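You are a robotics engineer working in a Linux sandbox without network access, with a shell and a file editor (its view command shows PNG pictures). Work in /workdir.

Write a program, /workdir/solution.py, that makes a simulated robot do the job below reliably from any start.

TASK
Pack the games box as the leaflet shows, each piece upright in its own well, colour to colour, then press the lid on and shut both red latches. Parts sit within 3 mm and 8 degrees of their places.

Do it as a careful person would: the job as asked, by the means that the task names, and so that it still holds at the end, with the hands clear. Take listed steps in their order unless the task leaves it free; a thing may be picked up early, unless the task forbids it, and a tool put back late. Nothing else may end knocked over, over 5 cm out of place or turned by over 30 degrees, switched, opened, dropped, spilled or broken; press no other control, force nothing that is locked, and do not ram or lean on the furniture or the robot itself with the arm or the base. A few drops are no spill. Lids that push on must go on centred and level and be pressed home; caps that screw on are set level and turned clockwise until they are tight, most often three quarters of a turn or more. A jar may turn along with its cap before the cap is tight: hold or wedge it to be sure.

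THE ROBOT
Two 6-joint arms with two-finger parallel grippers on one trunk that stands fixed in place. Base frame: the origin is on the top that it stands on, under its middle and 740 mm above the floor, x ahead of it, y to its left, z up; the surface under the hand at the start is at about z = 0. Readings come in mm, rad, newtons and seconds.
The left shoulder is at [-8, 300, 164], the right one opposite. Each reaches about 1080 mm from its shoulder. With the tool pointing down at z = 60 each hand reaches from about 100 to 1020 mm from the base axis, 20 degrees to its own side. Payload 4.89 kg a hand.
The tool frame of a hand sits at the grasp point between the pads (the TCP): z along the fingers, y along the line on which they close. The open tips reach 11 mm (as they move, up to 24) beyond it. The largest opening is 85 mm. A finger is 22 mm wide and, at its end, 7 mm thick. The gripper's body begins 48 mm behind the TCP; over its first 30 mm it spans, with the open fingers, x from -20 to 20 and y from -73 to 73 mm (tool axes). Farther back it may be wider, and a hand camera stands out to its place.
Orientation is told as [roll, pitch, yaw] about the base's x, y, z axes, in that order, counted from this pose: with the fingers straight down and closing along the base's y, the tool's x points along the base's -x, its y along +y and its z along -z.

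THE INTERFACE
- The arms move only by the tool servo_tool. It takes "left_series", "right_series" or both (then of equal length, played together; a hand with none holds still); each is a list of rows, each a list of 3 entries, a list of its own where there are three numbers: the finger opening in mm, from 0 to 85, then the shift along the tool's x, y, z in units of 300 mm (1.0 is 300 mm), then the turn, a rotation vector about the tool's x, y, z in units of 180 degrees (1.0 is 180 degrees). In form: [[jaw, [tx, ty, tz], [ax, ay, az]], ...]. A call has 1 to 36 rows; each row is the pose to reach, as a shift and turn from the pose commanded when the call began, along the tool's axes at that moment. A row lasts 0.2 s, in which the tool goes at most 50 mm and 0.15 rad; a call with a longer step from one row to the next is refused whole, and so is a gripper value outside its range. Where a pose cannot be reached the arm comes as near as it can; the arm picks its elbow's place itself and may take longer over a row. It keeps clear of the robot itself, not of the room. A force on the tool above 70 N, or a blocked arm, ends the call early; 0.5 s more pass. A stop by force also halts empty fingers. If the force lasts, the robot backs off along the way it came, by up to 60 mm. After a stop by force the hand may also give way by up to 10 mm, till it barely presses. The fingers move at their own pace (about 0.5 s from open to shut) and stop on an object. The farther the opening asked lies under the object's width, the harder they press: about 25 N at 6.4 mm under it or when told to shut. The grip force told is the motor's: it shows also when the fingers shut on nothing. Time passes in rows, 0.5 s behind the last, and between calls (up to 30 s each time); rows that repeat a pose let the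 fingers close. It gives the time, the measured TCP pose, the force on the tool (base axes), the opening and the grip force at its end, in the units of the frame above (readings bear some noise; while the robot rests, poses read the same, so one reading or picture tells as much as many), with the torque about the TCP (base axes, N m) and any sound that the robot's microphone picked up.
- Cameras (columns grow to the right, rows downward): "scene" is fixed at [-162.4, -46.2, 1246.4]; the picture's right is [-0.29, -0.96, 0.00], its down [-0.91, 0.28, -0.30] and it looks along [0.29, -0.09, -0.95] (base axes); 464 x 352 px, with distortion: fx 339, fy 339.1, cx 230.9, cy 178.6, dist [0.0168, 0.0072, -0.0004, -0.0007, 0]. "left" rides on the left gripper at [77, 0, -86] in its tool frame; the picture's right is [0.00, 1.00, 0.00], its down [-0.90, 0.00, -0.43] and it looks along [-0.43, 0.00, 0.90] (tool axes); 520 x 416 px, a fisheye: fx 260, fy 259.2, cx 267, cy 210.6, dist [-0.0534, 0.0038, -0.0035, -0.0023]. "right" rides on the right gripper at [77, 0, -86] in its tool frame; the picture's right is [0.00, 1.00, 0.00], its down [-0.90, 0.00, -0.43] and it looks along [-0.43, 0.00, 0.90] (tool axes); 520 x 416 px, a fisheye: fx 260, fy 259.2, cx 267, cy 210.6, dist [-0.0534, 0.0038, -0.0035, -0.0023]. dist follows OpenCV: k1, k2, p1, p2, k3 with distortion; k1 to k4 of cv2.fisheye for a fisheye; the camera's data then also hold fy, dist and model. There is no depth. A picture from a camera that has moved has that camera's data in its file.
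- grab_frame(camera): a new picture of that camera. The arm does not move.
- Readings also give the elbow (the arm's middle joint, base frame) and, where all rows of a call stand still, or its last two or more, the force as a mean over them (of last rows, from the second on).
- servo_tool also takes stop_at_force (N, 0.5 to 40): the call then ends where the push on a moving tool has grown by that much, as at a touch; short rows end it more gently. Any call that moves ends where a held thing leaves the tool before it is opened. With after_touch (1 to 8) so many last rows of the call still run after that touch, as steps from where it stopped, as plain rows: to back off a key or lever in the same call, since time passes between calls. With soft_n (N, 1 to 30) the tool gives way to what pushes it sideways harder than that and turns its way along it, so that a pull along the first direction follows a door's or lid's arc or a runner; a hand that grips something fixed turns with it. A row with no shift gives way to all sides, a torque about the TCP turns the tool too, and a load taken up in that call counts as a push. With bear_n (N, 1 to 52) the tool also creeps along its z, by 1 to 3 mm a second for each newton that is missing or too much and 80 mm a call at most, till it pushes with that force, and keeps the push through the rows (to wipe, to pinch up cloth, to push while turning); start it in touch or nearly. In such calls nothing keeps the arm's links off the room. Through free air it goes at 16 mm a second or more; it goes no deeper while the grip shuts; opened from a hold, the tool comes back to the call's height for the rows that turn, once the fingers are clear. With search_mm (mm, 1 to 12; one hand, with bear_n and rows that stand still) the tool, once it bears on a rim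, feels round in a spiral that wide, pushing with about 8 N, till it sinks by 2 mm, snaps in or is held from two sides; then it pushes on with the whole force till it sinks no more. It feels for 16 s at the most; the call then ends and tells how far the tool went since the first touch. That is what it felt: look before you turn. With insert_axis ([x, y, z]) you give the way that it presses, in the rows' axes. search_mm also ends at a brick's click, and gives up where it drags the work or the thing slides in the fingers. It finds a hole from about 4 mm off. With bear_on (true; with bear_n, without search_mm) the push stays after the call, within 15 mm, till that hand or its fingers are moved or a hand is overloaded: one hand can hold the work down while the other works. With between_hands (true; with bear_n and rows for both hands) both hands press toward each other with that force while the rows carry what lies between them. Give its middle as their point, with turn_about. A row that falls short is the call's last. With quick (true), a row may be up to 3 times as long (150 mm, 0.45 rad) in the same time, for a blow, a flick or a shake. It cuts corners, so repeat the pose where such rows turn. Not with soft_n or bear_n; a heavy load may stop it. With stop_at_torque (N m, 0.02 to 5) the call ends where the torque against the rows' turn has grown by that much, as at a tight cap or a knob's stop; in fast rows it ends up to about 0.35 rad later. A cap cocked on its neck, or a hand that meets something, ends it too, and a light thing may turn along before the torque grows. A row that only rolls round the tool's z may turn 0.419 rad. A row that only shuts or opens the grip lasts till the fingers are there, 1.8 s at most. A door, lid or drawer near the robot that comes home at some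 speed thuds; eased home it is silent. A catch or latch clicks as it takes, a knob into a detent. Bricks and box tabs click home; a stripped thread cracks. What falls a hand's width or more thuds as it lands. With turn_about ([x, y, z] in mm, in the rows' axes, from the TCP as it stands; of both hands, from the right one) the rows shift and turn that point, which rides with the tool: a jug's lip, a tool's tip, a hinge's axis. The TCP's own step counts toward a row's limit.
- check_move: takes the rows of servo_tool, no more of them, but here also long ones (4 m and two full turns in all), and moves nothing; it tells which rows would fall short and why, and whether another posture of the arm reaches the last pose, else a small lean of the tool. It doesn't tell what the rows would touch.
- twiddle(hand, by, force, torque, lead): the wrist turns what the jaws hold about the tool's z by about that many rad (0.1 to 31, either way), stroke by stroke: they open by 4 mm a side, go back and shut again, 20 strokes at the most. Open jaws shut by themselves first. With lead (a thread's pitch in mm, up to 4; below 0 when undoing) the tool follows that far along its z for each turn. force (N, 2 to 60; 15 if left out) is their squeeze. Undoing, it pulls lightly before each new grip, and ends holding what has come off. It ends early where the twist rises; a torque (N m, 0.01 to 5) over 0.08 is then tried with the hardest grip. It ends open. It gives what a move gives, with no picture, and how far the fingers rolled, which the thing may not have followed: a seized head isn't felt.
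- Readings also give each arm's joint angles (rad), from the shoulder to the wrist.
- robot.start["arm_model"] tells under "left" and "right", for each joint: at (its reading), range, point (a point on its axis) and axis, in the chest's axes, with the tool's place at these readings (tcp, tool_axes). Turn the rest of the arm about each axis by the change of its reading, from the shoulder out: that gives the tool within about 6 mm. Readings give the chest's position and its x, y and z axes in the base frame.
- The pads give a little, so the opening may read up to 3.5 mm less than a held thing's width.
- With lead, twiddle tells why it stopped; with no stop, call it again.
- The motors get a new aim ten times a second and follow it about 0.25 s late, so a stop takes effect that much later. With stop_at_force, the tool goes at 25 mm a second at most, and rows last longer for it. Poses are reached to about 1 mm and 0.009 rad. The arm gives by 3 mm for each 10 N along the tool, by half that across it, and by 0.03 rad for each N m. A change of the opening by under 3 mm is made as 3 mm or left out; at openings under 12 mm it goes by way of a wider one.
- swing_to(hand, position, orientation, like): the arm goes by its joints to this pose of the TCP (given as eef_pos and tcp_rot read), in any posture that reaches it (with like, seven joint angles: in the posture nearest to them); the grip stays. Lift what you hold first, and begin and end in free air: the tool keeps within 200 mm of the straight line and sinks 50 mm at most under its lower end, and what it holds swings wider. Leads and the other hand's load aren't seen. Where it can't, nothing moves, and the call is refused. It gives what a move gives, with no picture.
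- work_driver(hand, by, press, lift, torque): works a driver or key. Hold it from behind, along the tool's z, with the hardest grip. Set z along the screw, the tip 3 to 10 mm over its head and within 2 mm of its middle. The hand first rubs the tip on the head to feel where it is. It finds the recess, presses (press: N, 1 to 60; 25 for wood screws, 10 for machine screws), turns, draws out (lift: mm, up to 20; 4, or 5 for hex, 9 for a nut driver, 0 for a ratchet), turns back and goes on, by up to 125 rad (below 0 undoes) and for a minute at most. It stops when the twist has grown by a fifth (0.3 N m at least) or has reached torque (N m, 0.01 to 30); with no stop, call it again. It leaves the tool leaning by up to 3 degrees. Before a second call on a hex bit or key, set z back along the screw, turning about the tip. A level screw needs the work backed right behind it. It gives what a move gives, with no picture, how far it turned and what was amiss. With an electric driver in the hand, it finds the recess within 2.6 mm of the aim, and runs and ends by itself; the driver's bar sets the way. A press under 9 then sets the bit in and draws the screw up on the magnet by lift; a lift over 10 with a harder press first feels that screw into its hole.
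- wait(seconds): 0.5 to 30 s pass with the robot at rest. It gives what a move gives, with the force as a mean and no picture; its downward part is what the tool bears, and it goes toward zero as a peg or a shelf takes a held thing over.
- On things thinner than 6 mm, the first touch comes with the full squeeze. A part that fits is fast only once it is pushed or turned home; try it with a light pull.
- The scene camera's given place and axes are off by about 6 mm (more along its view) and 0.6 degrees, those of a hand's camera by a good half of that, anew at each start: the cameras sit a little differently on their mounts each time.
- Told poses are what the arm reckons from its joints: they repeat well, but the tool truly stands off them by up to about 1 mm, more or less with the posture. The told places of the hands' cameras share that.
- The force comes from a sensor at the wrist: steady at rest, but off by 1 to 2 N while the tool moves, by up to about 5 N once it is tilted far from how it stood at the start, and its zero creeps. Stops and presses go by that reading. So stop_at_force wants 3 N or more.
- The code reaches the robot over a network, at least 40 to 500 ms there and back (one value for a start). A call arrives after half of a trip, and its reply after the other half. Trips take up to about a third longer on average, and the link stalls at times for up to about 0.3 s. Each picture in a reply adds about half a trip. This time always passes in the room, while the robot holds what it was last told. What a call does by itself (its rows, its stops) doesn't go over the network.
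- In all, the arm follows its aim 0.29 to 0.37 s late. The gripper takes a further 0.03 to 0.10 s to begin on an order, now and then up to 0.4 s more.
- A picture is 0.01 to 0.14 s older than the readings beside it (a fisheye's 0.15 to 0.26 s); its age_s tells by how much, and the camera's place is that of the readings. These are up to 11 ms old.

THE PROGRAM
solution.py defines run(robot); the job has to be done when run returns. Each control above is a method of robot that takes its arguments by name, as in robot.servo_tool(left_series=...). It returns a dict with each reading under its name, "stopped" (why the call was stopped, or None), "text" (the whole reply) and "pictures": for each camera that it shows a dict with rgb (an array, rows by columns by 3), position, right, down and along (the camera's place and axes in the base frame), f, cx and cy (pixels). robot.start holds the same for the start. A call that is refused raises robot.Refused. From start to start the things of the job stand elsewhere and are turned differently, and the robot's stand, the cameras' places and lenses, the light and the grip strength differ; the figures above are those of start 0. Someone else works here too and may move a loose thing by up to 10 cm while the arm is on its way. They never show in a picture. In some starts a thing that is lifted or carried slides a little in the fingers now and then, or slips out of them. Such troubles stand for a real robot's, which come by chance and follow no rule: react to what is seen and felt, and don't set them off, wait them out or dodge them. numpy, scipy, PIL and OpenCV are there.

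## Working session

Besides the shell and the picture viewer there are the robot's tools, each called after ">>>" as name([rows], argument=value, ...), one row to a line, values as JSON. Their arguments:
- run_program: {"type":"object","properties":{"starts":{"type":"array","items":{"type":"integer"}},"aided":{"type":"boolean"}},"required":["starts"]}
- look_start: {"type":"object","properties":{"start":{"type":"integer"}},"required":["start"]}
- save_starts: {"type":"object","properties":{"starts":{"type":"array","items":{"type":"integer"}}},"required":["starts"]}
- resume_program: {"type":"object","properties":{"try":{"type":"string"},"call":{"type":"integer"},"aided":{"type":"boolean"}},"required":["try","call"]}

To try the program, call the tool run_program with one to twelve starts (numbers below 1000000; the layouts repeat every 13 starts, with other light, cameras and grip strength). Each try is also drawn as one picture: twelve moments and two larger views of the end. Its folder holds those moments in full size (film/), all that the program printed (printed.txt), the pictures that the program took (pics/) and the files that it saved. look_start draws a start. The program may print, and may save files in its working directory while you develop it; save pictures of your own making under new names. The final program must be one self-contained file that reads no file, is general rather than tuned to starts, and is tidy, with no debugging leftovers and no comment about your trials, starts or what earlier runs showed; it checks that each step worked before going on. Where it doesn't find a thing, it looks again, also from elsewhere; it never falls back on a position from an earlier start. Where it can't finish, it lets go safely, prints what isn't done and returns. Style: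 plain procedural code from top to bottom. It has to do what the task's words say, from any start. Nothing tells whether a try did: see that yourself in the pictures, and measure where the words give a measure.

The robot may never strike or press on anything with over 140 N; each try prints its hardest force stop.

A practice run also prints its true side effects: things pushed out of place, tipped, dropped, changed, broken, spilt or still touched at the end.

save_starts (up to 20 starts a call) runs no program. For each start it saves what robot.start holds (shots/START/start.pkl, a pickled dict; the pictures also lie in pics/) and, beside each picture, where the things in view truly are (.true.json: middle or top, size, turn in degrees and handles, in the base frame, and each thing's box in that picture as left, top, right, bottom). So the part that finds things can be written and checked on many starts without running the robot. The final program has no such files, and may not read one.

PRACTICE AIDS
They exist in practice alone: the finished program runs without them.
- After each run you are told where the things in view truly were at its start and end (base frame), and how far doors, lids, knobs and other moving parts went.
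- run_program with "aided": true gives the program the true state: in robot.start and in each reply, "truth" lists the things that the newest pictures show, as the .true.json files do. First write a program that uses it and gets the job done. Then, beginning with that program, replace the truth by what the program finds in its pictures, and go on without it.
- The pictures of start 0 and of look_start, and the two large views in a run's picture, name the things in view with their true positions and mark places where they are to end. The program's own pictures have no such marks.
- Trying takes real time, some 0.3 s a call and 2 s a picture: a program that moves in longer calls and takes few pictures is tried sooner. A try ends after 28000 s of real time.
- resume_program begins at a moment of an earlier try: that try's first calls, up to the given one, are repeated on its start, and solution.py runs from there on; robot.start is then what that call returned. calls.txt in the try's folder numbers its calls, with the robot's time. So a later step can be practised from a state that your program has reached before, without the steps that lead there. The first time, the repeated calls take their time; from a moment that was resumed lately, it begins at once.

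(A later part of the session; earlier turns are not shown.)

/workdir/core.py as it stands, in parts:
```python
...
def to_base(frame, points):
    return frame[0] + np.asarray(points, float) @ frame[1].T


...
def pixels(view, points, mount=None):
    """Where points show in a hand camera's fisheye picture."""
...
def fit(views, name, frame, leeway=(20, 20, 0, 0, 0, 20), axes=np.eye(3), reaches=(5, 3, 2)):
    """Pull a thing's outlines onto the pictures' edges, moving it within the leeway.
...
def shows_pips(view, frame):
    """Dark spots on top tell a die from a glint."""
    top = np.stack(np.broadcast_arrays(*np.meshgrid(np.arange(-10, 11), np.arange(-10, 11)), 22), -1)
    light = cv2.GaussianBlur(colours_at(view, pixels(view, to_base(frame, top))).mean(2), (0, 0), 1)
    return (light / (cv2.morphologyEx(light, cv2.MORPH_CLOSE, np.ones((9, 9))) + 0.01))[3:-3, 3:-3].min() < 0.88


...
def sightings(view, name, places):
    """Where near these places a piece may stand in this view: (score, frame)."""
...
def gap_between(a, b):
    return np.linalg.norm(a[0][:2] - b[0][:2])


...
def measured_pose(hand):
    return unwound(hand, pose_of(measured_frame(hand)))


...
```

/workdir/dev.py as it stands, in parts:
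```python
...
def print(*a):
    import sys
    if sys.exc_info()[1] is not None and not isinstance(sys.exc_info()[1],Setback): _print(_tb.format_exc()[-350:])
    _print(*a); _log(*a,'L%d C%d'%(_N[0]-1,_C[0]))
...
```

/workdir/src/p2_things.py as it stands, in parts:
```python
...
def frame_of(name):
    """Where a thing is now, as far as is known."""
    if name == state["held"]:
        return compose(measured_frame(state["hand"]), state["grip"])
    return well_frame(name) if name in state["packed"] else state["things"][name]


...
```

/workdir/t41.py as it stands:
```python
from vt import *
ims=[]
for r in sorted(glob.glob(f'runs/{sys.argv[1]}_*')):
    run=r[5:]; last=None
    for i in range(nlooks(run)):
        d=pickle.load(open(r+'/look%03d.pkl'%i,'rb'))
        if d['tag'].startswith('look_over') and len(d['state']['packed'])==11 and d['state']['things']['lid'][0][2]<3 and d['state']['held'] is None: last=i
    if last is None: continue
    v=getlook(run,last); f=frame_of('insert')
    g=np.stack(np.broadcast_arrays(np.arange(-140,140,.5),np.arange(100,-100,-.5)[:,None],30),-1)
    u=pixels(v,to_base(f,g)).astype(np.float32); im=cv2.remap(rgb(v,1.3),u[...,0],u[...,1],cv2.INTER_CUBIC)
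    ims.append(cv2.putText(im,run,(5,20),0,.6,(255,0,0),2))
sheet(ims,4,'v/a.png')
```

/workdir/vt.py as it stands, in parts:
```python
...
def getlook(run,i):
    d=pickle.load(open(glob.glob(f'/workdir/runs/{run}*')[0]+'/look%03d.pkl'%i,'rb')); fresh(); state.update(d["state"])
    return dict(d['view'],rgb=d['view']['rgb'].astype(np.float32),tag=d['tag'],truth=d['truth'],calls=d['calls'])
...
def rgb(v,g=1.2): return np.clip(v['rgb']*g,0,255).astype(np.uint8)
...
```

>>> run_program(starts=[49,50,51,52,53,54,55,56,57,58,59,60])

```text
start 49: the program ran to its end; ended at 888 s after 579 calls; force stops 0; side effects: none; picture: runs/048_start49/film.png
truly, at the start (base frame, mm): games box middle [286.0, 15.0, 29.0], turned -88.0 degrees; wooden insert middle [461.0, -321.0, 19.0], turned -81.0 degrees; pawn middle [100.0, -163.0, 20.0], turned -161.0 degrees; pawn middle [263.0, -245.0, 20.0], turned 28.0 degrees; pawn middle [203.0, -373.0, 20.0], turned -153.0 degrees; die middle [155.0, -16.0, 11.0], turned -73.0 degrees; counter tub middle [283.0, -334.0, 17.0], turned 100.0 degrees; die middle [432.0, -90.0, 11.0], turned -160.0 degrees; counter tub middle [426.0, -22.0, 17.0], turned -64.0 degrees; sand timer middle [13.0, -233.0, 21.0], turned 80.0 degrees; card pack middle [232.0, -176.0, 21.0], turned 84.0 degrees; dice shaker middle [312.0, -207.0, 20.0], turned 79.0 degrees; games box lid middle [311.0, 321.0, 10.0], turned -176.0 degrees; games box leaflet middle [585.0, 89.0, 133.0], turned -90.0 degrees; games box left latch middle [281.0, 168.0, 32.0], turned to 118.0 degrees (shut 0.0, open 120.0); tennis ball middle [324.0, -511.0, 38.0], turned 85.0 degrees
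truly, at the end (base frame, mm): wooden insert middle [287.0, 14.0, 23.0], turned -88.0 degrees; games box lid middle [287.0, 15.0, 55.0], turned -88.0 degrees; games box left latch middle [282.0, 149.0, 54.0], turned to -0.0 degrees (shut 0.0, open 120.0); games box right latch middle [291.0, -120.0, 54.0], turned to -0.0 degrees (shut 0.0, open 120.0); games box leaflet middle [585.0, 89.0, 133.0], turned -90.0 degrees
truly, parts that move: games box left latch turns from 0 (shut) to 120 (open) degrees: 118 at the start, -0 to 118.6 on the way, -0 at the end; games box right latch turns from 0 (shut) to 120 (open) degrees: 118 at the start, -0 to 118.5 on the way, -0 at the end
Setback: the insert is not to be seen
The box is packed, its lid is on and both latches are shut.
cpu 94 looks 68 calls 579

start 50: the program ran to its end; ended at 792 s after 577 calls; force stops 0; side effects: none; picture: runs/048_start50/film.png
truly, at the start (base frame, mm): games box middle [293.0, 90.0, 29.0], turned -90.0 degrees; wooden insert middle [435.0, -205.0, 19.0], turned -91.0 degrees; pawn middle [109.0, -147.0, 20.0], turned -2.0 degrees; pawn middle [159.0, -62.0, 20.0], turned -95.0 degrees; pawn middle [224.0, -113.0, 20.0], turned 152.0 degrees; pawn middle [23.0, -176.0, 20.0], turned 105.0 degrees; die middle [282.0, -270.0, 11.0], turned 39.0 degrees; counter tub middle [446.0, -15.0, 17.0], turned 52.0 degrees; die middle [269.0, -133.0, 11.0], turned -79.0 degrees; counter tub middle [172.0, -158.0, 17.0], turned -11.0 degrees; sand timer middle [205.0, -301.0, 21.0], turned 117.0 degrees; card pack middle [135.0, 16.0, 21.0], turned 113.0 degrees; dice shaker middle [303.0, -195.0, 20.0], turned -116.0 degrees; games box lid middle [328.0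, 395.0, 10.0], turned -178.0 degrees; games box leaflet middle [580.0, 185.0, 133.0], turned -89.0 degrees; games box right latch middle [294.0, -62.0, 32.0], turned to 118.0 degrees (shut 0.0, open 120.0)
truly, at the end (base frame, mm): games box lid middle [294.0, 89.0, 55.0], turned -91.0 degrees; games box left latch middle [296.0, 223.0, 54.0], turned to -0.0 degrees (shut 0.0, open 120.0); games box right latch middle [293.0, -45.0, 54.0], turned to -0.0 degrees (shut 0.0, open 120.0); games box leaflet middle [580.0, 185.0, 133.0], turned -89.0 degrees
truly, parts that move: games box right latch turns from 0 (shut) to 120 (open) degrees: 118 at the start, -0 to 119 on the way, -0 at the end; games box left latch turns from 0 (shut) to 120 (open) degrees: 118 at the start, -0 to 119.1 on the way, -0 at the end
Setback: the red pawn does not go into its well
The box is packed, its lid is on and both latches are shut.
cpu 91 looks 70 calls 577

start 51: the program ran to its end; ended at 855 s after 532 calls; force stops 0; side effects: none; picture: runs/048_start51/film.png
truly, at the start (base frame, mm): games box middle [268.0, 121.0, 29.0], turned -89.0 degrees; wooden insert middle [448.0, -201.0, 19.0], turned -89.0 degrees; pawn middle [418.0, 46.0, 20.0], turned 149.0 degrees; pawn middle [114.0, -208.0, 20.0], turned -20.0 degrees; pawn middle [161.0, -368.0, 20.0], turned -101.0 degrees; pawn middle [290.0, -110.0, 20.0], turned 11.0 degrees; die middle [228.0, -264.0, 11.0], turned -1.0 degrees; counter tub middle [341.0, -107.0, 17.0], turned -12.0 degrees; die middle [151.0, -141.0, 11.0], turned -75.0 degrees; counter tub middle [163.0, -193.0, 17.0], turned -8.0 degrees; sand timer middle [88.0, 149.0, 21.0], turned 20.0 degrees; card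 pack middle [415.0, 117.0, 21.0], turned 168.0 degrees; dice shaker middle [221.0, -92.0, 20.0], turned -48.0 degrees; games box lid middle [298.0, 426.0, 10.0], turned -177.0 degrees; games box leaflet middle [586.0, 223.0, 133.0], turned -90.0 degrees; cedar block middle [385.0, -720.0, 9.0], turned 98.0 degrees
truly, at the end (base frame, mm): games box middle [268.0, 122.0, 29.0], turned -89.0 degrees; games box lid middle [268.0, 122.0, 55.0], turned -89.0 degrees; games box left latch middle [266.0, 256.0, 54.0], turned to -0.0 degrees (shut 0.0, open 120.0); games box right latch middle [270.0, -13.0, 54.0], turned to -0.0 degrees (shut 0.0, open 120.0); games box leaflet middle [586.0, 223.0, 133.0], turned -90.0 degrees
truly, parts that move: games box right latch turns from 0 (shut) to 120 (open) degrees: 118 at the start, -0 to 118.6 on the way, -0 at the end; games box left latch turns from 0 (shut) to 120 (open) degrees: 118 at the start, -0 to 118.7 on the way, -0 at the end
The box is packed, its lid is on and both latches are shut.
cpu 83 looks 61 calls 532

start 52: the program ran to its end; ended at 764 s after 526 calls; force stops 0; side effects: none; picture: runs/048_start52/film.png
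truly, at the start (base frame, mm): games box middle [200.0, 97.0, 29.0], turned 108.0 degrees; wooden insert middle [491.0, -269.0, 19.0], turned -37.0 degrees; pawn middle [209.0, -344.0, 20.0], turned -93.0 degrees; pawn middle [236.0, -115.0, 20.0], turned -90.0 degrees; pawn middle [246.0, -205.0, 20.0], turned 142.0 degrees; pawn middle [411.0, 100.0, 20.0], turned -169.0 degrees; die middle [40.0, -155.0, 11.0], turned 26.0 degrees; counter tub middle [179.0, -178.0, 17.0], turned -19.0 degrees; die middle [225.0, -390.0, 11.0], turned -116.0 degrees; counter tub middle [164.0, -329.0, 17.0], turned -20.0 degrees; sand timer middle [363.0, -37.0, 21.0], turned 81.0 degrees; card pack middle [427.0, -19.0, 21.0], turned 151.0 degrees; dice shaker middle [225.0, -286.0, 20.0], turned -5.0 degrees; games box lid middle [313.0, 409.0, 10.0], turned -172.0 degrees; games box leaflet middle [582.0, 119.0, 133.0], turned -90.0 degrees; tennis ball middle [313.0, -466.0, 38.0], turned 76.0 degrees
truly, at the end (base frame, mm): games box lid middle [200.0, 97.0, 55.0], turned 108.0 degrees; games box left latch middle [241.0, -31.0, 54.0], turned to -0.0 degrees (shut 0.0, open 120.0); games box right latch middle [159.0, 225.0, 54.0], turned to -0.0 degrees (shut 0.0, open 120.0); games box leaflet middle [582.0, 119.0, 133.0], turned -90.0 degrees
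truly, parts that move: games box left latch turns from 0 (shut) to 120 (open) degrees: 118.1 at the start, -0 to 119.2 on the way, -0 at the end; games box right latch turns from 0 (shut) to 120 (open) degrees: 118.1 at the start, -0 to 119 on the way, -0 at the end
The box is packed, its lid is on and both latches are shut.
cpu 76 looks 61 calls 526

start 53: the program ran to its end; ended at 1018 s after 566 calls; force stops 0; side effects: none; picture: runs/048_start53/film.png
truly, at the start (base frame, mm): games box middle [225.0, 89.0, 29.0], turned 9.0 degrees; wooden insert middle [533.0, -212.0, 19.0], turned -177.0 degrees; pawn middle [140.0, -202.0, 20.0], turned -179.0 degrees; pawn middle [451.0, -35.0, 20.0], turned 92.0 degrees; pawn middle [72.0, -239.0, 20.0], turned -100.0 degrees; pawn middle [339.0, -105.0, 20.0], turned 18.0 degrees; die middle [89.0, -295.0, 11.0], turned -67.0 degrees; counter tub middle [429.0, 24.0, 17.0], turned -95.0 degrees; die middle [234.0, -136.0, 11.0], turned -82.0 degrees; counter tub middle [159.0, -134.0, 17.0], turned 87.0 degrees; sand timer middle [389.0, 279.0, 21.0], turned -170.0 degrees; card pack middle [157.0, -259.0, 21.0], turned -57.0 degrees; dice shaker middle [295.0, -203.0, 20.0], turned 99.0 degrees; games box lid middle [312.0, 436.0, 10.0], turned -177.0 degrees; games box leaflet middle [586.0, 175.0, 133.0], turned -90.0 degrees; cedar block middle [385.0, -720.0, 9.0], turned 98.0 degrees
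truly, at the end (base frame, mm): games box lid middle [241.0, 103.0, 55.0], turned -172.0 degrees; games box right latch middle [374.0, 122.0, 54.0], turned to -0.0 degrees (shut 0.0, open 120.0); games box left latch middle [108.0, 83.0, 54.0], turned to -0.0 degrees (shut 0.0, open 120.0); games box leaflet middle [586.0, 175.0, 133.0], turned -90.0 degrees; tennis ball middle [284.0, -339.0, 38.0], turned 124.0 degrees; ball dish middle [284.0, -339.0, 15.0], turned -56.0 degrees
truly, parts that move: games box right latch turns from 0 (shut) to 120 (open) degrees: 118.1 at the start, -0 to 119.4 on the way, -0 at the end; games box left latch turns from 0 (shut) to 120 (open) degrees: 118.1 at the start, -0 to 119.2 on the way, -0 at the end
The box is packed, its lid is on and both latches are shut.
cpu 86 looks 65 calls 566

start 54: the program ran to its end; ended at 814 s after 543 calls; force stops 0; side effects: none; picture: runs/048_start54/film.png
truly, at the start (base frame, mm): games box middle [255.0, 159.0, 29.0], turned -90.0 degrees; wooden insert middle [559.0, -199.0, 19.0], turned -20.0 degrees; pawn middle [242.0, -110.0, 20.0], turned 28.0 degrees; pawn middle [76.0, -187.0, 20.0], turned 72.0 degrees; pawn middle [235.0, -184.0, 20.0], turned -176.0 degrees; pawn middle [53.0, 63.0, 20.0], turned -41.0 degrees; die middle [392.0, 204.0, 11.0], turned -165.0 degrees; counter tub middle [188.0, -71.0, 17.0], turned 175.0 degrees; counter tub middle [389.0, -19.0, 17.0], turned 164.0 degrees; sand timer middle [176.0, -10.0, 21.0], turned 120.0 degrees; card pack middle [407.0, 96.0, 21.0], turned 16.0 degrees; dice shaker middle [36.0, -81.0, 20.0], turned 31.0 degrees; games box lid middle [292.0, 464.0, 10.0], turned -178.0 degrees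; games box leaflet middle [580.0, 139.0, 133.0], turned -88.0 degrees; games box left latch middle [256.0, 312.0, 32.0], turned to 118.0 degrees (shut 0.0, open 120.0); tennis ball middle [361.0, -414.0, 38.0], turned 82.0 degrees
truly, at the end (base frame, mm): games box lid middle [255.0, 159.0, 55.0], turned -90.0 degrees; games box left latch middle [255.0, 294.0, 54.0], turned to -0.0 degrees (shut 0.0, open 120.0); games box right latch middle [255.0, 25.0, 54.0], turned to -0.0 degrees (shut 0.0, open 120.0); games box leaflet middle [580.0, 139.0, 133.0], turned -88.0 degrees
truly, parts that move: games box left latch turns from 0 (shut) to 120 (open) degrees: 118 at the start, -0 to 118.7 on the way, -0 at the end; games box right latch turns from 0 (shut) to 120 (open) degrees: 118 at the start, -0 to 118.5 on the way, -0 at the end
The box is packed, its lid is on and both latches are shut.
cpu 83 looks 63 calls 543

start 55: the program ran to its end; ended at 946 s after 516 calls; force stops 0; side effects: none; picture: runs/048_start55/film.png
truly, at the start (base frame, mm): games box middle [251.0, 45.0, 29.0], turned -92.0 degrees; wooden insert middle [517.0, -343.0, 19.0], turned -164.0 degrees; pawn middle [141.0, -142.0, 20.0], turned 140.0 degrees; pawn middle [202.0, -305.0, 20.0], turned 121.0 degrees; pawn middle [397.0, -71.0, 20.0], turned 19.0 degrees; pawn middle [-11.0, -267.0, 20.0], turned -51.0 degrees; die middle [365.0, -145.0, 11.0], turned -154.0 degrees; counter tub middle [28.0, -109.0, 17.0], turned 3.0 degrees; die middle [264.0, -389.0, 11.0], turned 4.0 degrees; counter tub middle [33.0, -182.0, 17.0], turned -155.0 degrees; sand timer middle [242.0, -195.0, 21.0], turned -179.0 degrees; card pack middle [204.0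, -400.0, 21.0], turned -84.0 degrees; dice shaker middle [292.0, -209.0, 20.0], turned 100.0 degrees; games box lid middle [298.0, 349.0, 10.0], turned 180.0 degrees; games box right latch middle [245.0, -107.0, 32.0], turned to 118.0 degrees (shut 0.0, open 120.0); games box leaflet middle [571.0, 98.0, 133.0], turned -90.0 degrees
truly, at the end (base frame, mm): games box middle [251.0, 45.0, 29.0], turned -92.0 degrees; wooden insert middle [250.0, 44.0, 23.0], turned -92.0 degrees; games box lid middle [251.0, 45.0, 55.0], turned -92.0 degrees; games box left latch middle [256.0, 179.0, 54.0], turned to -0.0 degrees (shut 0.0, open 120.0); games box right latch middle [246.0, -90.0, 54.0], turned to -0.0 degrees (shut 0.0, open 120.0); games box leaflet middle [571.0, 98.0, 133.0], turned -90.0 degrees
truly, parts that move: games box right latch turns from 0 (shut) to 120 (open) degrees: 118 at the start, -0 to 118.6 on the way, -0 at the end; games box left latch turns from 0 (shut) to 120 (open) degrees: 118 at the start, -0 to 118.8 on the way, -0 at the end
The box is packed, its lid is on and both latches are shut.
cpu 81 looks 62 calls 516

start 56: the program ran to its end; ended at 754 s after 525 calls; force stops 0; side effects: none; picture: runs/048_start56/film.png
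truly, at the start (base frame, mm): games box middle [276.0, 120.0, 29.0], turned -90.0 degrees; wooden insert middle [530.0, -213.0, 19.0], turned -55.0 degrees; pawn middle [231.0, -183.0, 20.0], turned 109.0 degrees; pawn middle [200.0, -73.0, 20.0], turned -31.0 degrees; pawn middle [66.0, -42.0, 20.0], turned 0.0 degrees; pawn middle [144.0, -49.0, 20.0], turned 98.0 degrees; die middle [96.0, 138.0, 11.0], turned -3.0 degrees; counter tub middle [273.0, -268.0, 17.0], turned -15.0 degrees; die middle [29.0, -132.0, 11.0], turned -55.0 degrees; counter tub middle [94.0, 87.0, 17.0], turned -65.0 degrees; sand timer middle [404.0, 145.0, 21.0], turned 77.0 degrees; card pack middle [43.0, -230.0, 21.0], turned -86.0 degrees; dice shaker middle [342.0, -121.0, 20.0], turned -142.0 degrees; games box lid middle [310.0, 425.0, 10.0], turned -178.0 degrees; games box leaflet middle [564.0, 172.0, 133.0], turned -90.0 degrees; games box right latch middle [276.0, -33.0, 32.0], turned to 118.0 degrees (shut 0.0, open 120.0)
truly, at the end (base frame, mm): games box lid middle [276.0, 120.0, 55.0], turned -90.0 degrees; games box right latch middle [276.0, -14.0, 54.0], turned to -0.0 degrees (shut 0.0, open 120.0); games box left latch middle [276.0, 255.0, 54.0], turned to -0.0 degrees (shut 0.0, open 120.0); games box leaflet middle [564.0, 172.0, 133.0], turned -90.0 degrees
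truly, parts that move: games box right latch turns from 0 (shut) to 120 (open) degrees: 118 at the start, -0 to 118.4 on the way, -0 at the end; games box left latch turns from 0 (shut) to 120 (open) degrees: 118 at the start, -0 to 118.6 on the way, -0 at the end
The box is packed, its lid is on and both latches are shut.
cpu 82 looks 62 calls 525

start 57: the program ran to its end; ended at 824 s after 567 calls; force stops 0; side effects: none; picture: runs/048_start57/film.png
truly, at the start (base frame, mm): games box middle [263.0, 160.0, 29.0], turned -92.0 degrees; wooden insert middle [542.0, -217.0, 19.0], turned -99.0 degrees; pawn middle [445.0, 114.0, 20.0], turned 15.0 degrees; pawn middle [35.0, -99.0, 20.0], turned -64.0 degrees; pawn middle [143.0, -209.0, 20.0], turned -87.0 degrees; pawn middle [107.0, 92.0, 20.0], turned -59.0 degrees; die middle [363.0, -180.0, 11.0], turned 128.0 degrees; counter tub middle [393.0, 144.0, 17.0], turned 40.0 degrees; die middle [142.0, -37.0, 11.0], turned -133.0 degrees; counter tub middle [257.0, -183.0, 17.0], turned 174.0 degrees; sand timer middle [-31.0, -221.0, 21.0], turned -63.0 degrees; card pack middle [287.0, -23.0, 21.0], turned 9.0 degrees; dice shaker middle [369.0, -83.0, 20.0], turned -144.0 degrees; games box lid middle [306.0, 464.0, 10.0], turned -180.0 degrees; games box leaflet middle [581.0, 150.0, 133.0], turned -89.0 degrees; tennis ball middle [343.0, -380.0, 38.0], turned 56.0 degrees
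truly, at the end (base frame, mm): games box lid middle [264.0, 160.0, 55.0], turned -92.0 degrees; games box left latch middle [268.0, 294.0, 54.0], turned to -0.0 degrees (shut 0.0, open 120.0); games box right latch middle [259.0, 25.0, 54.0], turned to -0.0 degrees (shut 0.0, open 120.0); games box leaflet middle [581.0, 150.0, 133.0], turned -89.0 degrees
truly, parts that move: games box right latch turns from 0 (shut) to 120 (open) degrees: 118 at the start, -0 to 119 on the way, -0 at the end; games box left latch turns from 0 (shut) to 120 (open) degrees: 118 at the start, -0 to 119.1 on the way, -0 at the end
Setback: the insert slipped out of the fingers
The box is packed, its lid is on and both latches are shut.
cpu 82 looks 69 calls 567

start 58: the program ran to its end; ended at 780 s after 535 calls; force stops 0; side effects: none; picture: runs/048_start58/film.png
truly, at the start (base frame, mm): games box middle [303.0, 182.0, 29.0], turned -180.0 degrees; wooden insert middle [535.0, -228.0, 19.0], turned 143.0 degrees; pawn middle [284.0, -120.0, 20.0], turned -81.0 degrees; pawn middle [207.0, 3.0, 20.0], turned -179.0 degrees; die middle [365.0, -219.0, 11.0], turned -48.0 degrees; counter tub middle [66.0, -197.0, 17.0], turned -39.0 degrees; sand timer middle [382.0, 5.0, 21.0], turned 35.0 degrees; card pack middle [208.0, -115.0, 21.0], turned 108.0 degrees; dice shaker middle [292.0, -14.0, 20.0], turned -59.0 degrees; games box lid middle [281.0, 408.0, 10.0], turned -179.0 degrees; games box leaflet middle [549.0, 158.0, 133.0], turned -91.0 degrees; games box left latch middle [456.0, 182.0, 33.0], turned to 117.8 degrees (shut 0.0, open 120.0); tennis ball middle [299.0, -393.0, 38.0], turned 78.0 degrees; ball dish middle [299.0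, -393.0, 15.0], turned -102.0 degrees
truly, at the end (base frame, mm): games box middle [303.0, 181.0, 29.0], turned 180.0 degrees; wooden insert middle [303.0, 181.0, 23.0], turned 180.0 degrees; pawn middle [369.0, 227.0, 28.0], turned -96.0 degrees; pawn middle [326.0, 228.0, 28.0], turned 68.0 degrees; pawn middle [281.0, 228.0, 28.0], turned 30.0 degrees; pawn middle [237.0, 228.0, 28.0], turned -71.0 degrees; die middle [385.0, 180.0, 19.0], turned -90.0 degrees; counter tub middle [348.0, 181.0, 24.0], turned -52.0 degrees; die middle [220.0, 181.0, 19.0], turned -91.0 degrees; counter tub middle [257.0, 182.0, 24.0], turned -9.0 degrees; sand timer middle [372.0, 136.0, 28.0], turned 95.0 degrees; card pack middle [306.0, 136.0, 29.0], turned 180.0 degrees; dice shaker middle [237.0, 138.0, 27.0], turned 135.0 degrees; games box lid middle [303.0, 181.0, 55.0], turned 180.0 degrees; games box right latch middle [169.0, 182.0, 54.0], turned to -0.0 degrees (shut 0.0, open 120.0); games box left latch middle [437.0, 181.0, 54.0], turned to -0.0 degrees (shut 0.0, open 120.0)
truly, parts that move: games box left latch turns from 0 (shut) to 120 (open) degrees: 117.8 at the start, -0 to 118.3 on the way, -0 at the end; games box right latch turns from 0 (shut) to 120 (open) degrees: 118.1 at the start, -0 to 118.6 on the way, -0 at the end
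The box is packed, its lid is on and both latches are shut.
cpu 83 looks 65 calls 535

start 59: the program ran to its end; ended at 850 s after 548 calls; force stops 0; side effects: none; picture: runs/048_start59/film.png
truly, at the start (base frame, mm): games box middle [304.0, 222.0, 29.0], turned 170.0 degrees; wooden insert middle [485.0, -189.0, 19.0], turned -165.0 degrees; pawn middle [232.0, 81.0, 20.0], turned 66.0 degrees; pawn middle [334.0, -40.0, 20.0], turned -95.0 degrees; pawn middle [236.0, -250.0, 20.0], turned -57.0 degrees; pawn middle [231.0, -201.0, 20.0], turned -97.0 degrees; die middle [211.0, -103.0, 11.0], turned -19.0 degrees; counter tub middle [272.0, -32.0, 17.0], turned 86.0 degrees; die middle [297.0, -213.0, 11.0], turned 96.0 degrees; counter tub middle [379.0, -15.0, 17.0], turned -129.0 degrees; sand timer middle [195.0, 7.0, 21.0], turned 71.0 degrees; card pack middle [332.0, -128.0, 21.0], turned -81.0 degrees; games box lid middle [317.0, 462.0, 10.0], turned 176.0 degrees; games box leaflet middle [578.0, 172.0, 133.0], turned -90.0 degrees; games box left latch middle [454.0, 196.0, 32.0], turned to 118.1 degrees (shut 0.0, open 120.0)
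truly, at the end (base frame, mm): games box middle [304.0, 221.0, 29.0], turned 169.0 degrees; wooden insert middle [304.0, 222.0, 23.0], turned 169.0 degrees; games box lid middle [304.0, 221.0, 55.0], turned 169.0 degrees; games box right latch middle [172.0, 248.0, 54.0], turned to -0.0 degrees (shut 0.0, open 120.0); games box left latch middle [436.0, 194.0, 54.0], turned to -0.0 degrees (shut 0.0, open 120.0); games box leaflet middle [578.0, 172.0, 133.0], turned -90.0 degrees
truly, parts that move: games box left latch turns from 0 (shut) to 120 (open) degrees: 118.1 at the start, -0 to 119.3 on the way, -0 at the end; games box right latch turns from 0 (shut) to 120 (open) degrees: 118.1 at the start, -0 to 119.1 on the way, -0 at the end
The box is packed, its lid is on and both latches are shut.
cpu 91 looks 65 calls 548

start 60: the program ran to its end; ended at 892 s after 635 calls; force stops 0; side effects: none; picture: runs/048_start60/film.png
truly, at the start (base frame, mm): games box middle [318.0, -19.0, 29.0], turned 0.0 degrees; wooden insert middle [493.0, -254.0, 19.0], turned 80.0 degrees; pawn middle [197.0, -323.0, 20.0], turned 89.0 degrees; pawn middle [49.0, -235.0, 20.0], turned 158.0 degrees; pawn middle [198.0, -395.0, 20.0], turned -41.0 degrees; pawn middle [94.0, -107.0, 20.0], turned -116.0 degrees; die middle [145.0, -28.0, 11.0], turned 93.0 degrees; counter tub middle [262.0, -248.0, 17.0], turned 163.0 degrees; die middle [198.0, -149.0, 11.0], turned -68.0 degrees; counter tub middle [304.0, -329.0, 17.0], turned -53.0 degrees; sand timer middle [213.0, 109.0, 21.0], turned -3.0 degrees; card pack middle [188.0, -198.0, 21.0], turned -10.0 degrees; dice shaker middle [31.0, -90.0, 20.0], turned 129.0 degrees; games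 box lid middle [299.0, 368.0, 10.0], turned -174.0 degrees; games box right latch middle [470.0, -19.0, 32.0], turned to 118.1 degrees (shut 0.0, open 120.0); tennis ball middle [307.0, -458.0, 38.0], turned 102.0 degrees
truly, at the end (base frame, mm): games box middle [319.0, -19.0, 29.0], turned -1.0 degrees; wooden insert middle [319.0, -19.0, 23.0], turned -1.0 degrees; pawn middle [252.0, -66.0, 28.0], turned 58.0 degrees; pawn middle [295.0, -66.0, 28.0], turned 128.0 degrees; pawn middle [339.0, -66.0, 28.0], turned 3.0 degrees; pawn middle [384.0, -67.0, 28.0], turned 3.0 degrees; die middle [401.0, -21.0, 19.0], turned -91.0 degrees; counter tub middle [273.0, -19.0, 24.0], turned 11.0 degrees; die middle [237.0, -18.0, 19.0], turned -1.0 degrees; counter tub middle [364.0, -19.0, 24.0], turned -39.0 degrees; sand timer middle [250.0, 27.0, 28.0], turned 41.0 degrees; card pack middle [316.0, 26.0, 29.0], turned -1.0 degrees; dice shaker middle [385.0, 23.0, 27.0], turned 128.0 degrees; games box lid middle [319.0, -19.0, 55.0], turned 179.0 degrees; games box left latch middle [185.0, -17.0, 54.0], turned to 0.1 degrees (shut 0.0, open 120.0); games box right latch middle [454.0, -21.0, 54.0], turned to -0.0 degrees (shut 0.0, open 120.0)
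truly, parts that move: games box right latch turns from 0 (shut) to 120 (open) degrees: 118.1 at the start, -0 to 119.6 on the way, -0 at the end; games box left latch turns from 0 (shut) to 120 (open) degrees: 118.1 at the start, 0.1 to 119.3 on the way, 0.1 at the end
Setback: the second die is not to be seen in its place
Setback: the lid slipped out of the fingers
The box is packed, its lid is on and both latches are shut.
cpu 104 looks 79 calls 635
```

```bash
cd /workdir; python t41.py 048; for s in 49 50 57 60; do echo == $s; grep -B3 -A4 Setback runs/048_start$s/log.txt | cut -c1-200; done
```

```text
== 49
  279 take orange tub right [ 283.2 -336.3   42.2  -59.7   12.1    0.4] w26.8 dx-5.6 L23 C177
  294 lower -0.2 at [284.5  63.6  50.2  76.7  12.    0. ] miss [0.4 0.5] L24
  313 take blue pawn right [ 205.2 -369.8   41.9   45.    30.2    0.3] w14.0 dx-17.5 L26 C201
  320 Setback: the insert is not to be seen L27 C206
  337 lower -0.0 at [ 205.  -369.8   41.9   45.    30.    -0. ] miss [0.1 0.2] L27
  345 search blue pawn (201.1,-372.4,0.0,16.6) L28
  383 mount_from [ 4.5 -2.9  0.7] [0.34, -0.03, 0.04] q0.86
  410 examine blue pawn [ 201.6 -372.3   20.5] tilt 0 L36 C261
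== 50
  384 take red pawn right [ 108.4 -146.6   39.2  165.     0.4    0.1] w14.0 dx-0.2 L37 C285
  398 lower 12.4 at [245.6 156.3  47.2 150.3   0.    0. ] miss [-0.5 -0.3] L38
  400       search: ['the right tool went since the first touch: [0.0, 0.9, 0.0]']
  417 Setback: the red pawn does not go into its well L38 C303
  429 lower 12.7 at [ 108.7 -146.8   39.2  165.     0.     0. ] miss [ 0. -1.] L38
  436 search red pawn (108.9,-147.9,0.0,35.7) L39
  463 examine red pawn [ 108.7 -148.1   20.5] tilt 0 L43 C339
  476 take red pawn right [ 108.5 -148.2   39.4  186.7   -0.1    0.1] w14.0 dx0.3 L44 C348
== 57
  100 mount_from [ 0.4 -5.2 -0. ] [-0.13, 0.18, -0.04] q0.90
  120 take insert right [ 541.4 -215.8   43.    81.3   -0.1   -0.1] w12.0 dx0.3 L11 C59
  120       stopped stopped in row 2 (right hand): the held thing left the tool; the commanded pose is now the measured one call 60
  122 Setback: the insert slipped out of the fingers L11 C60
  128 search insert (541.5,-216.3,0.0,-98.9) L12
  152 examine insert [ 541.3 -216.2    7. ] tilt 0 L16 C84
  170 take insert right [ 541.4 -216.5   43.1   80.9   -0.     0.4] w12.0 dx-0.3 L18 C97
  189 lower -0.1 at [262.3 160.8  46.9  88.3   0.1   0.2] miss [-0.6 -0.3] L19
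== 60
  132 lower -0.6 at [316.8 -19.6  46.6   0.1  -0.4   0.3] miss [0.1 0.2] L12
  154 take first die right [ 196.9 -149.1   37.5  111.9    0.1   -0.2] w22.1 dx-0.3 L14 C90
  167 lower -0.7 at [ 235.   -20.    45.5 -179.7    0.     0. ] miss [0.2 0.4] L15
  174 Setback: the second die is not to be seen in its place L17 C109
  181 search second die (143.8,-26.9,0.0,2.7) L18
  208 examine second die [143.7 -27.7  11. ] tilt 0 L22 C133
  226 take second die right [132.3 -28.1  36.8 181.8  -0.3  -0.1] w22.1 dx11.5 L23 C144
  244 lower -0.7 at [410.4 -18.8  44.8   0.3   0.    0. ] miss [-0.   0.1] L24
--
  639 lower -0.5 at [315.6  27.1  51.4 179.3   0.    0. ] miss [0.1 0.3] L57
  695 take lid right [298.6 368.4  34.5   5.5  -0.1   0. ] w26.9 dx0.5 L62 C486
  704       stopped stopped in row 5 (right hand): the held thing left the tool; the commanded pose is now the measured one call 497
  705 Setback: the lid slipped out of the fingers L63 C497
  711 search lid (321.3,-19.6,58.0,-0.9) L64
  731 examine lid [319.  -19.8  53.6] tilt 0 L68 C519
  745       heard snap call 530
  747 take lid right [318.8 -19.2  79.3 179.1  -0.    0.2] w26.9 dx0.2 L69 C530
```

View /workdir/v/a.png

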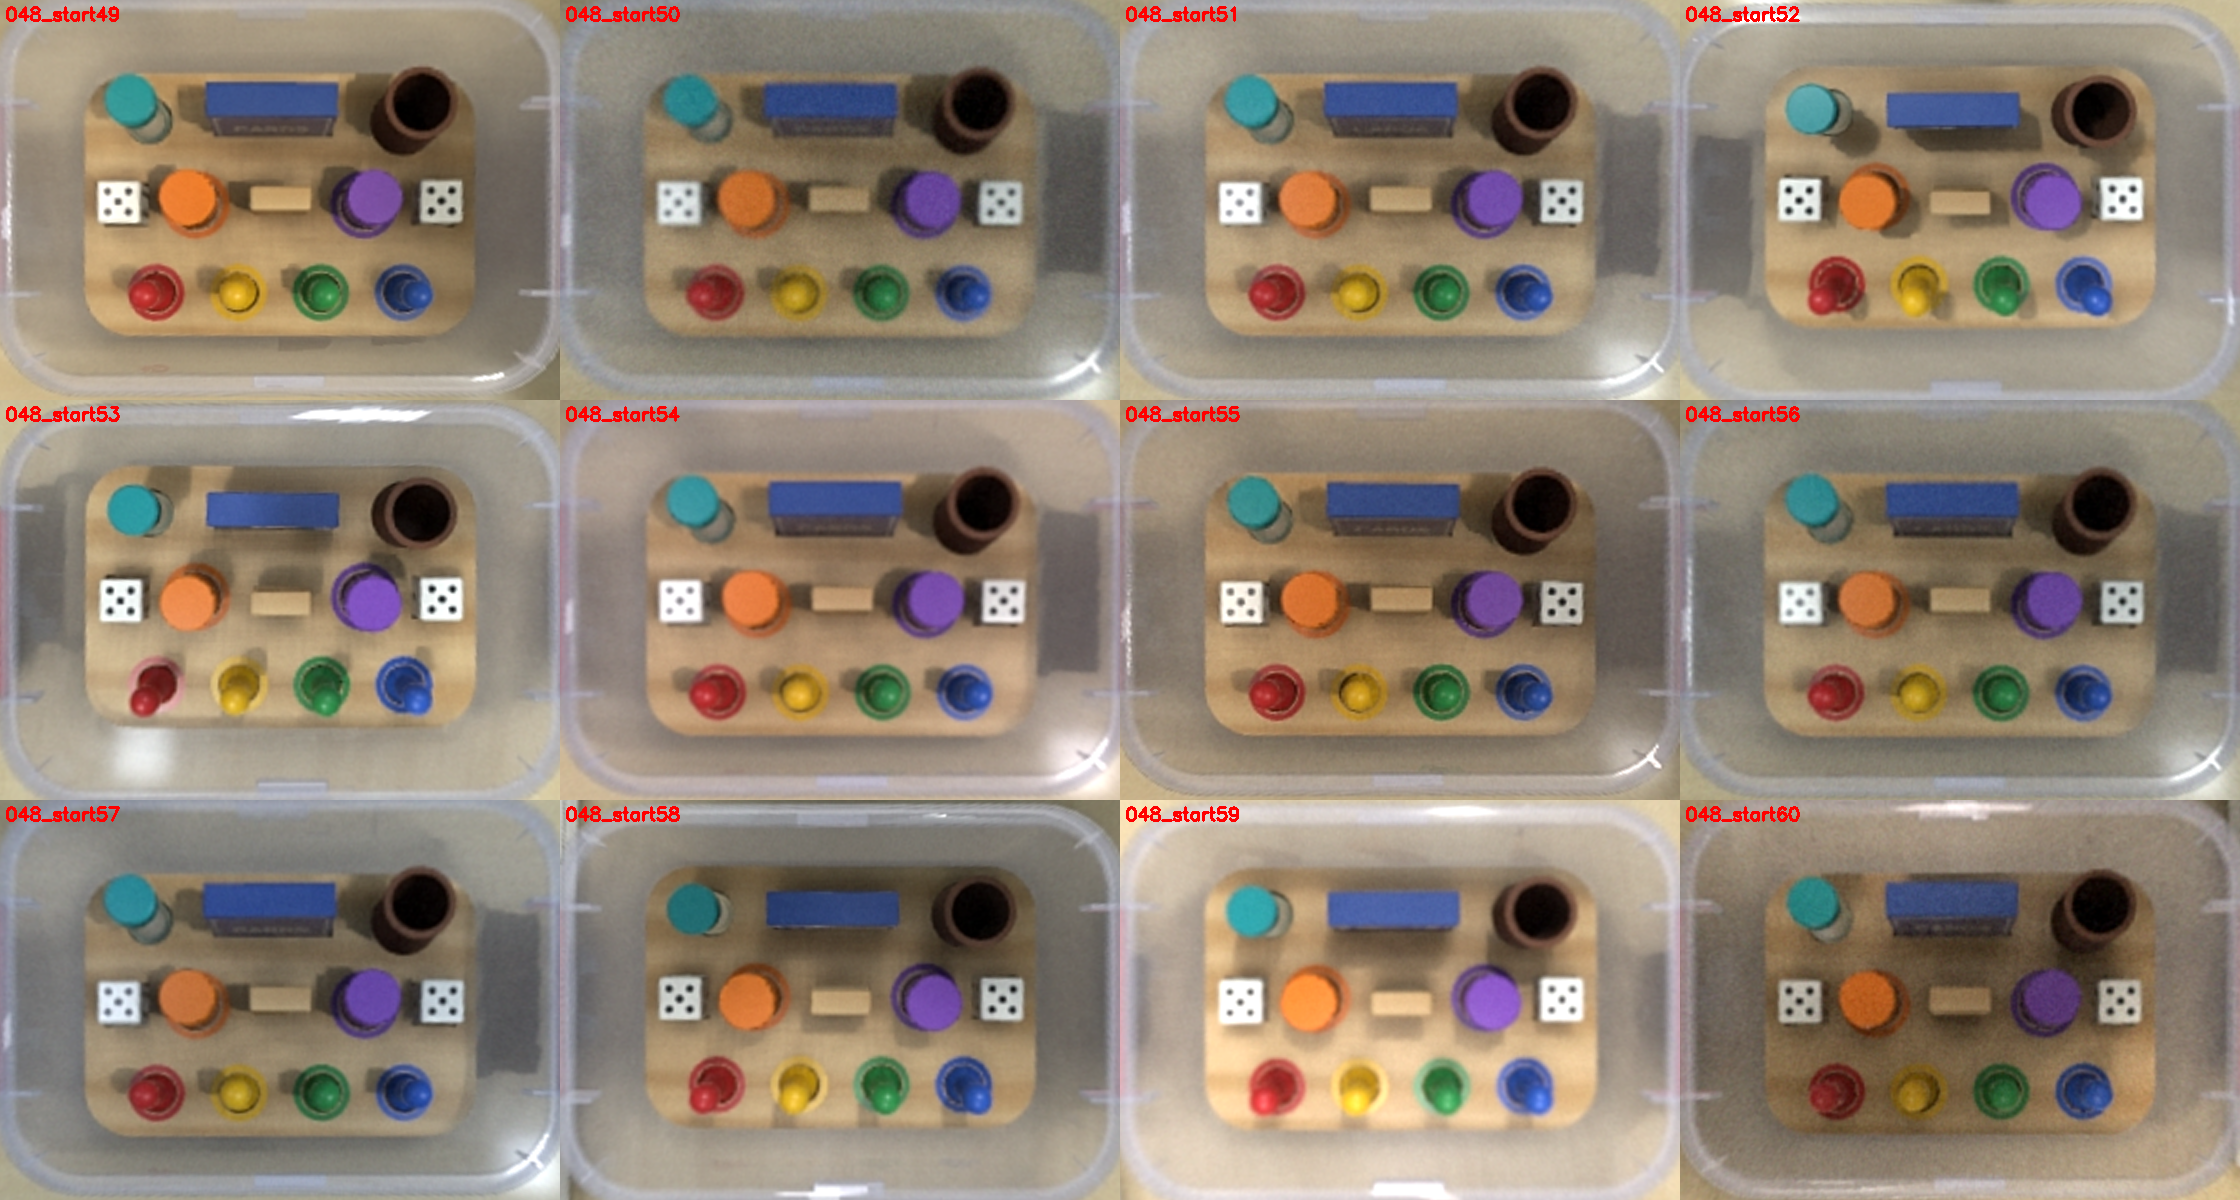

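```bash
cd /workdir && cat > t47.py <<'E'
from vt import *
ims=[]
for run,i,name in (('048_start49',27,'insert'),('048_start60',17,'second die'),('048_start50',38,'red pawn')):
    v=getlook(run,i); print(run,v['tag'],measured_pose(v['hand']))
    fr,sup,ed=fit([v],name,frame_of(name)); print(name,sup,len(ed[0][0]),gap_between(fr,frame_of(name)))
    if name!='insert': print(sightings(v,name,[frame_of(name)[0]]), shows_pips(v,frame_of(name)))
    im=cv2.resize(rgb(v),None,fx=1.4,fy=1.4)
    for p in pixels(v,to_base(fr,ed[0][0])): cv2.circle(im,tuple((p*1.4).astype(int)),1,(0,255,0),-1)
    ims.append(im)
cv2.imwrite('v/a.png',np.hstack(ims)[...,::-1])
E
python t47.py
```

```text
048_start49 grip_seen<pack_piece [241.47 -49.41 104.68  47.1   29.91   0.  ]
insert 0.3673469387755102 196 0.2220697975651411
048_start60 take<g [134.53 -35.06  82.33 182.38   0.     0.  ]
second die 0.45454545454545453 22 1.9450378809610978
[] True
048_start50 grip_seen<pack_piece [245.5  157.08 102.61 150.69  -0.17   0.11]
red pawn 0.23529411764705882 68 5.308074162154762
[(np.float64(0.139975999530993), (array([225.33, 167.48,   0.  ]), array([[1., 0., 0.],
       [0., 1., 0.],
       [0., 0., 1.]])))] True
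```

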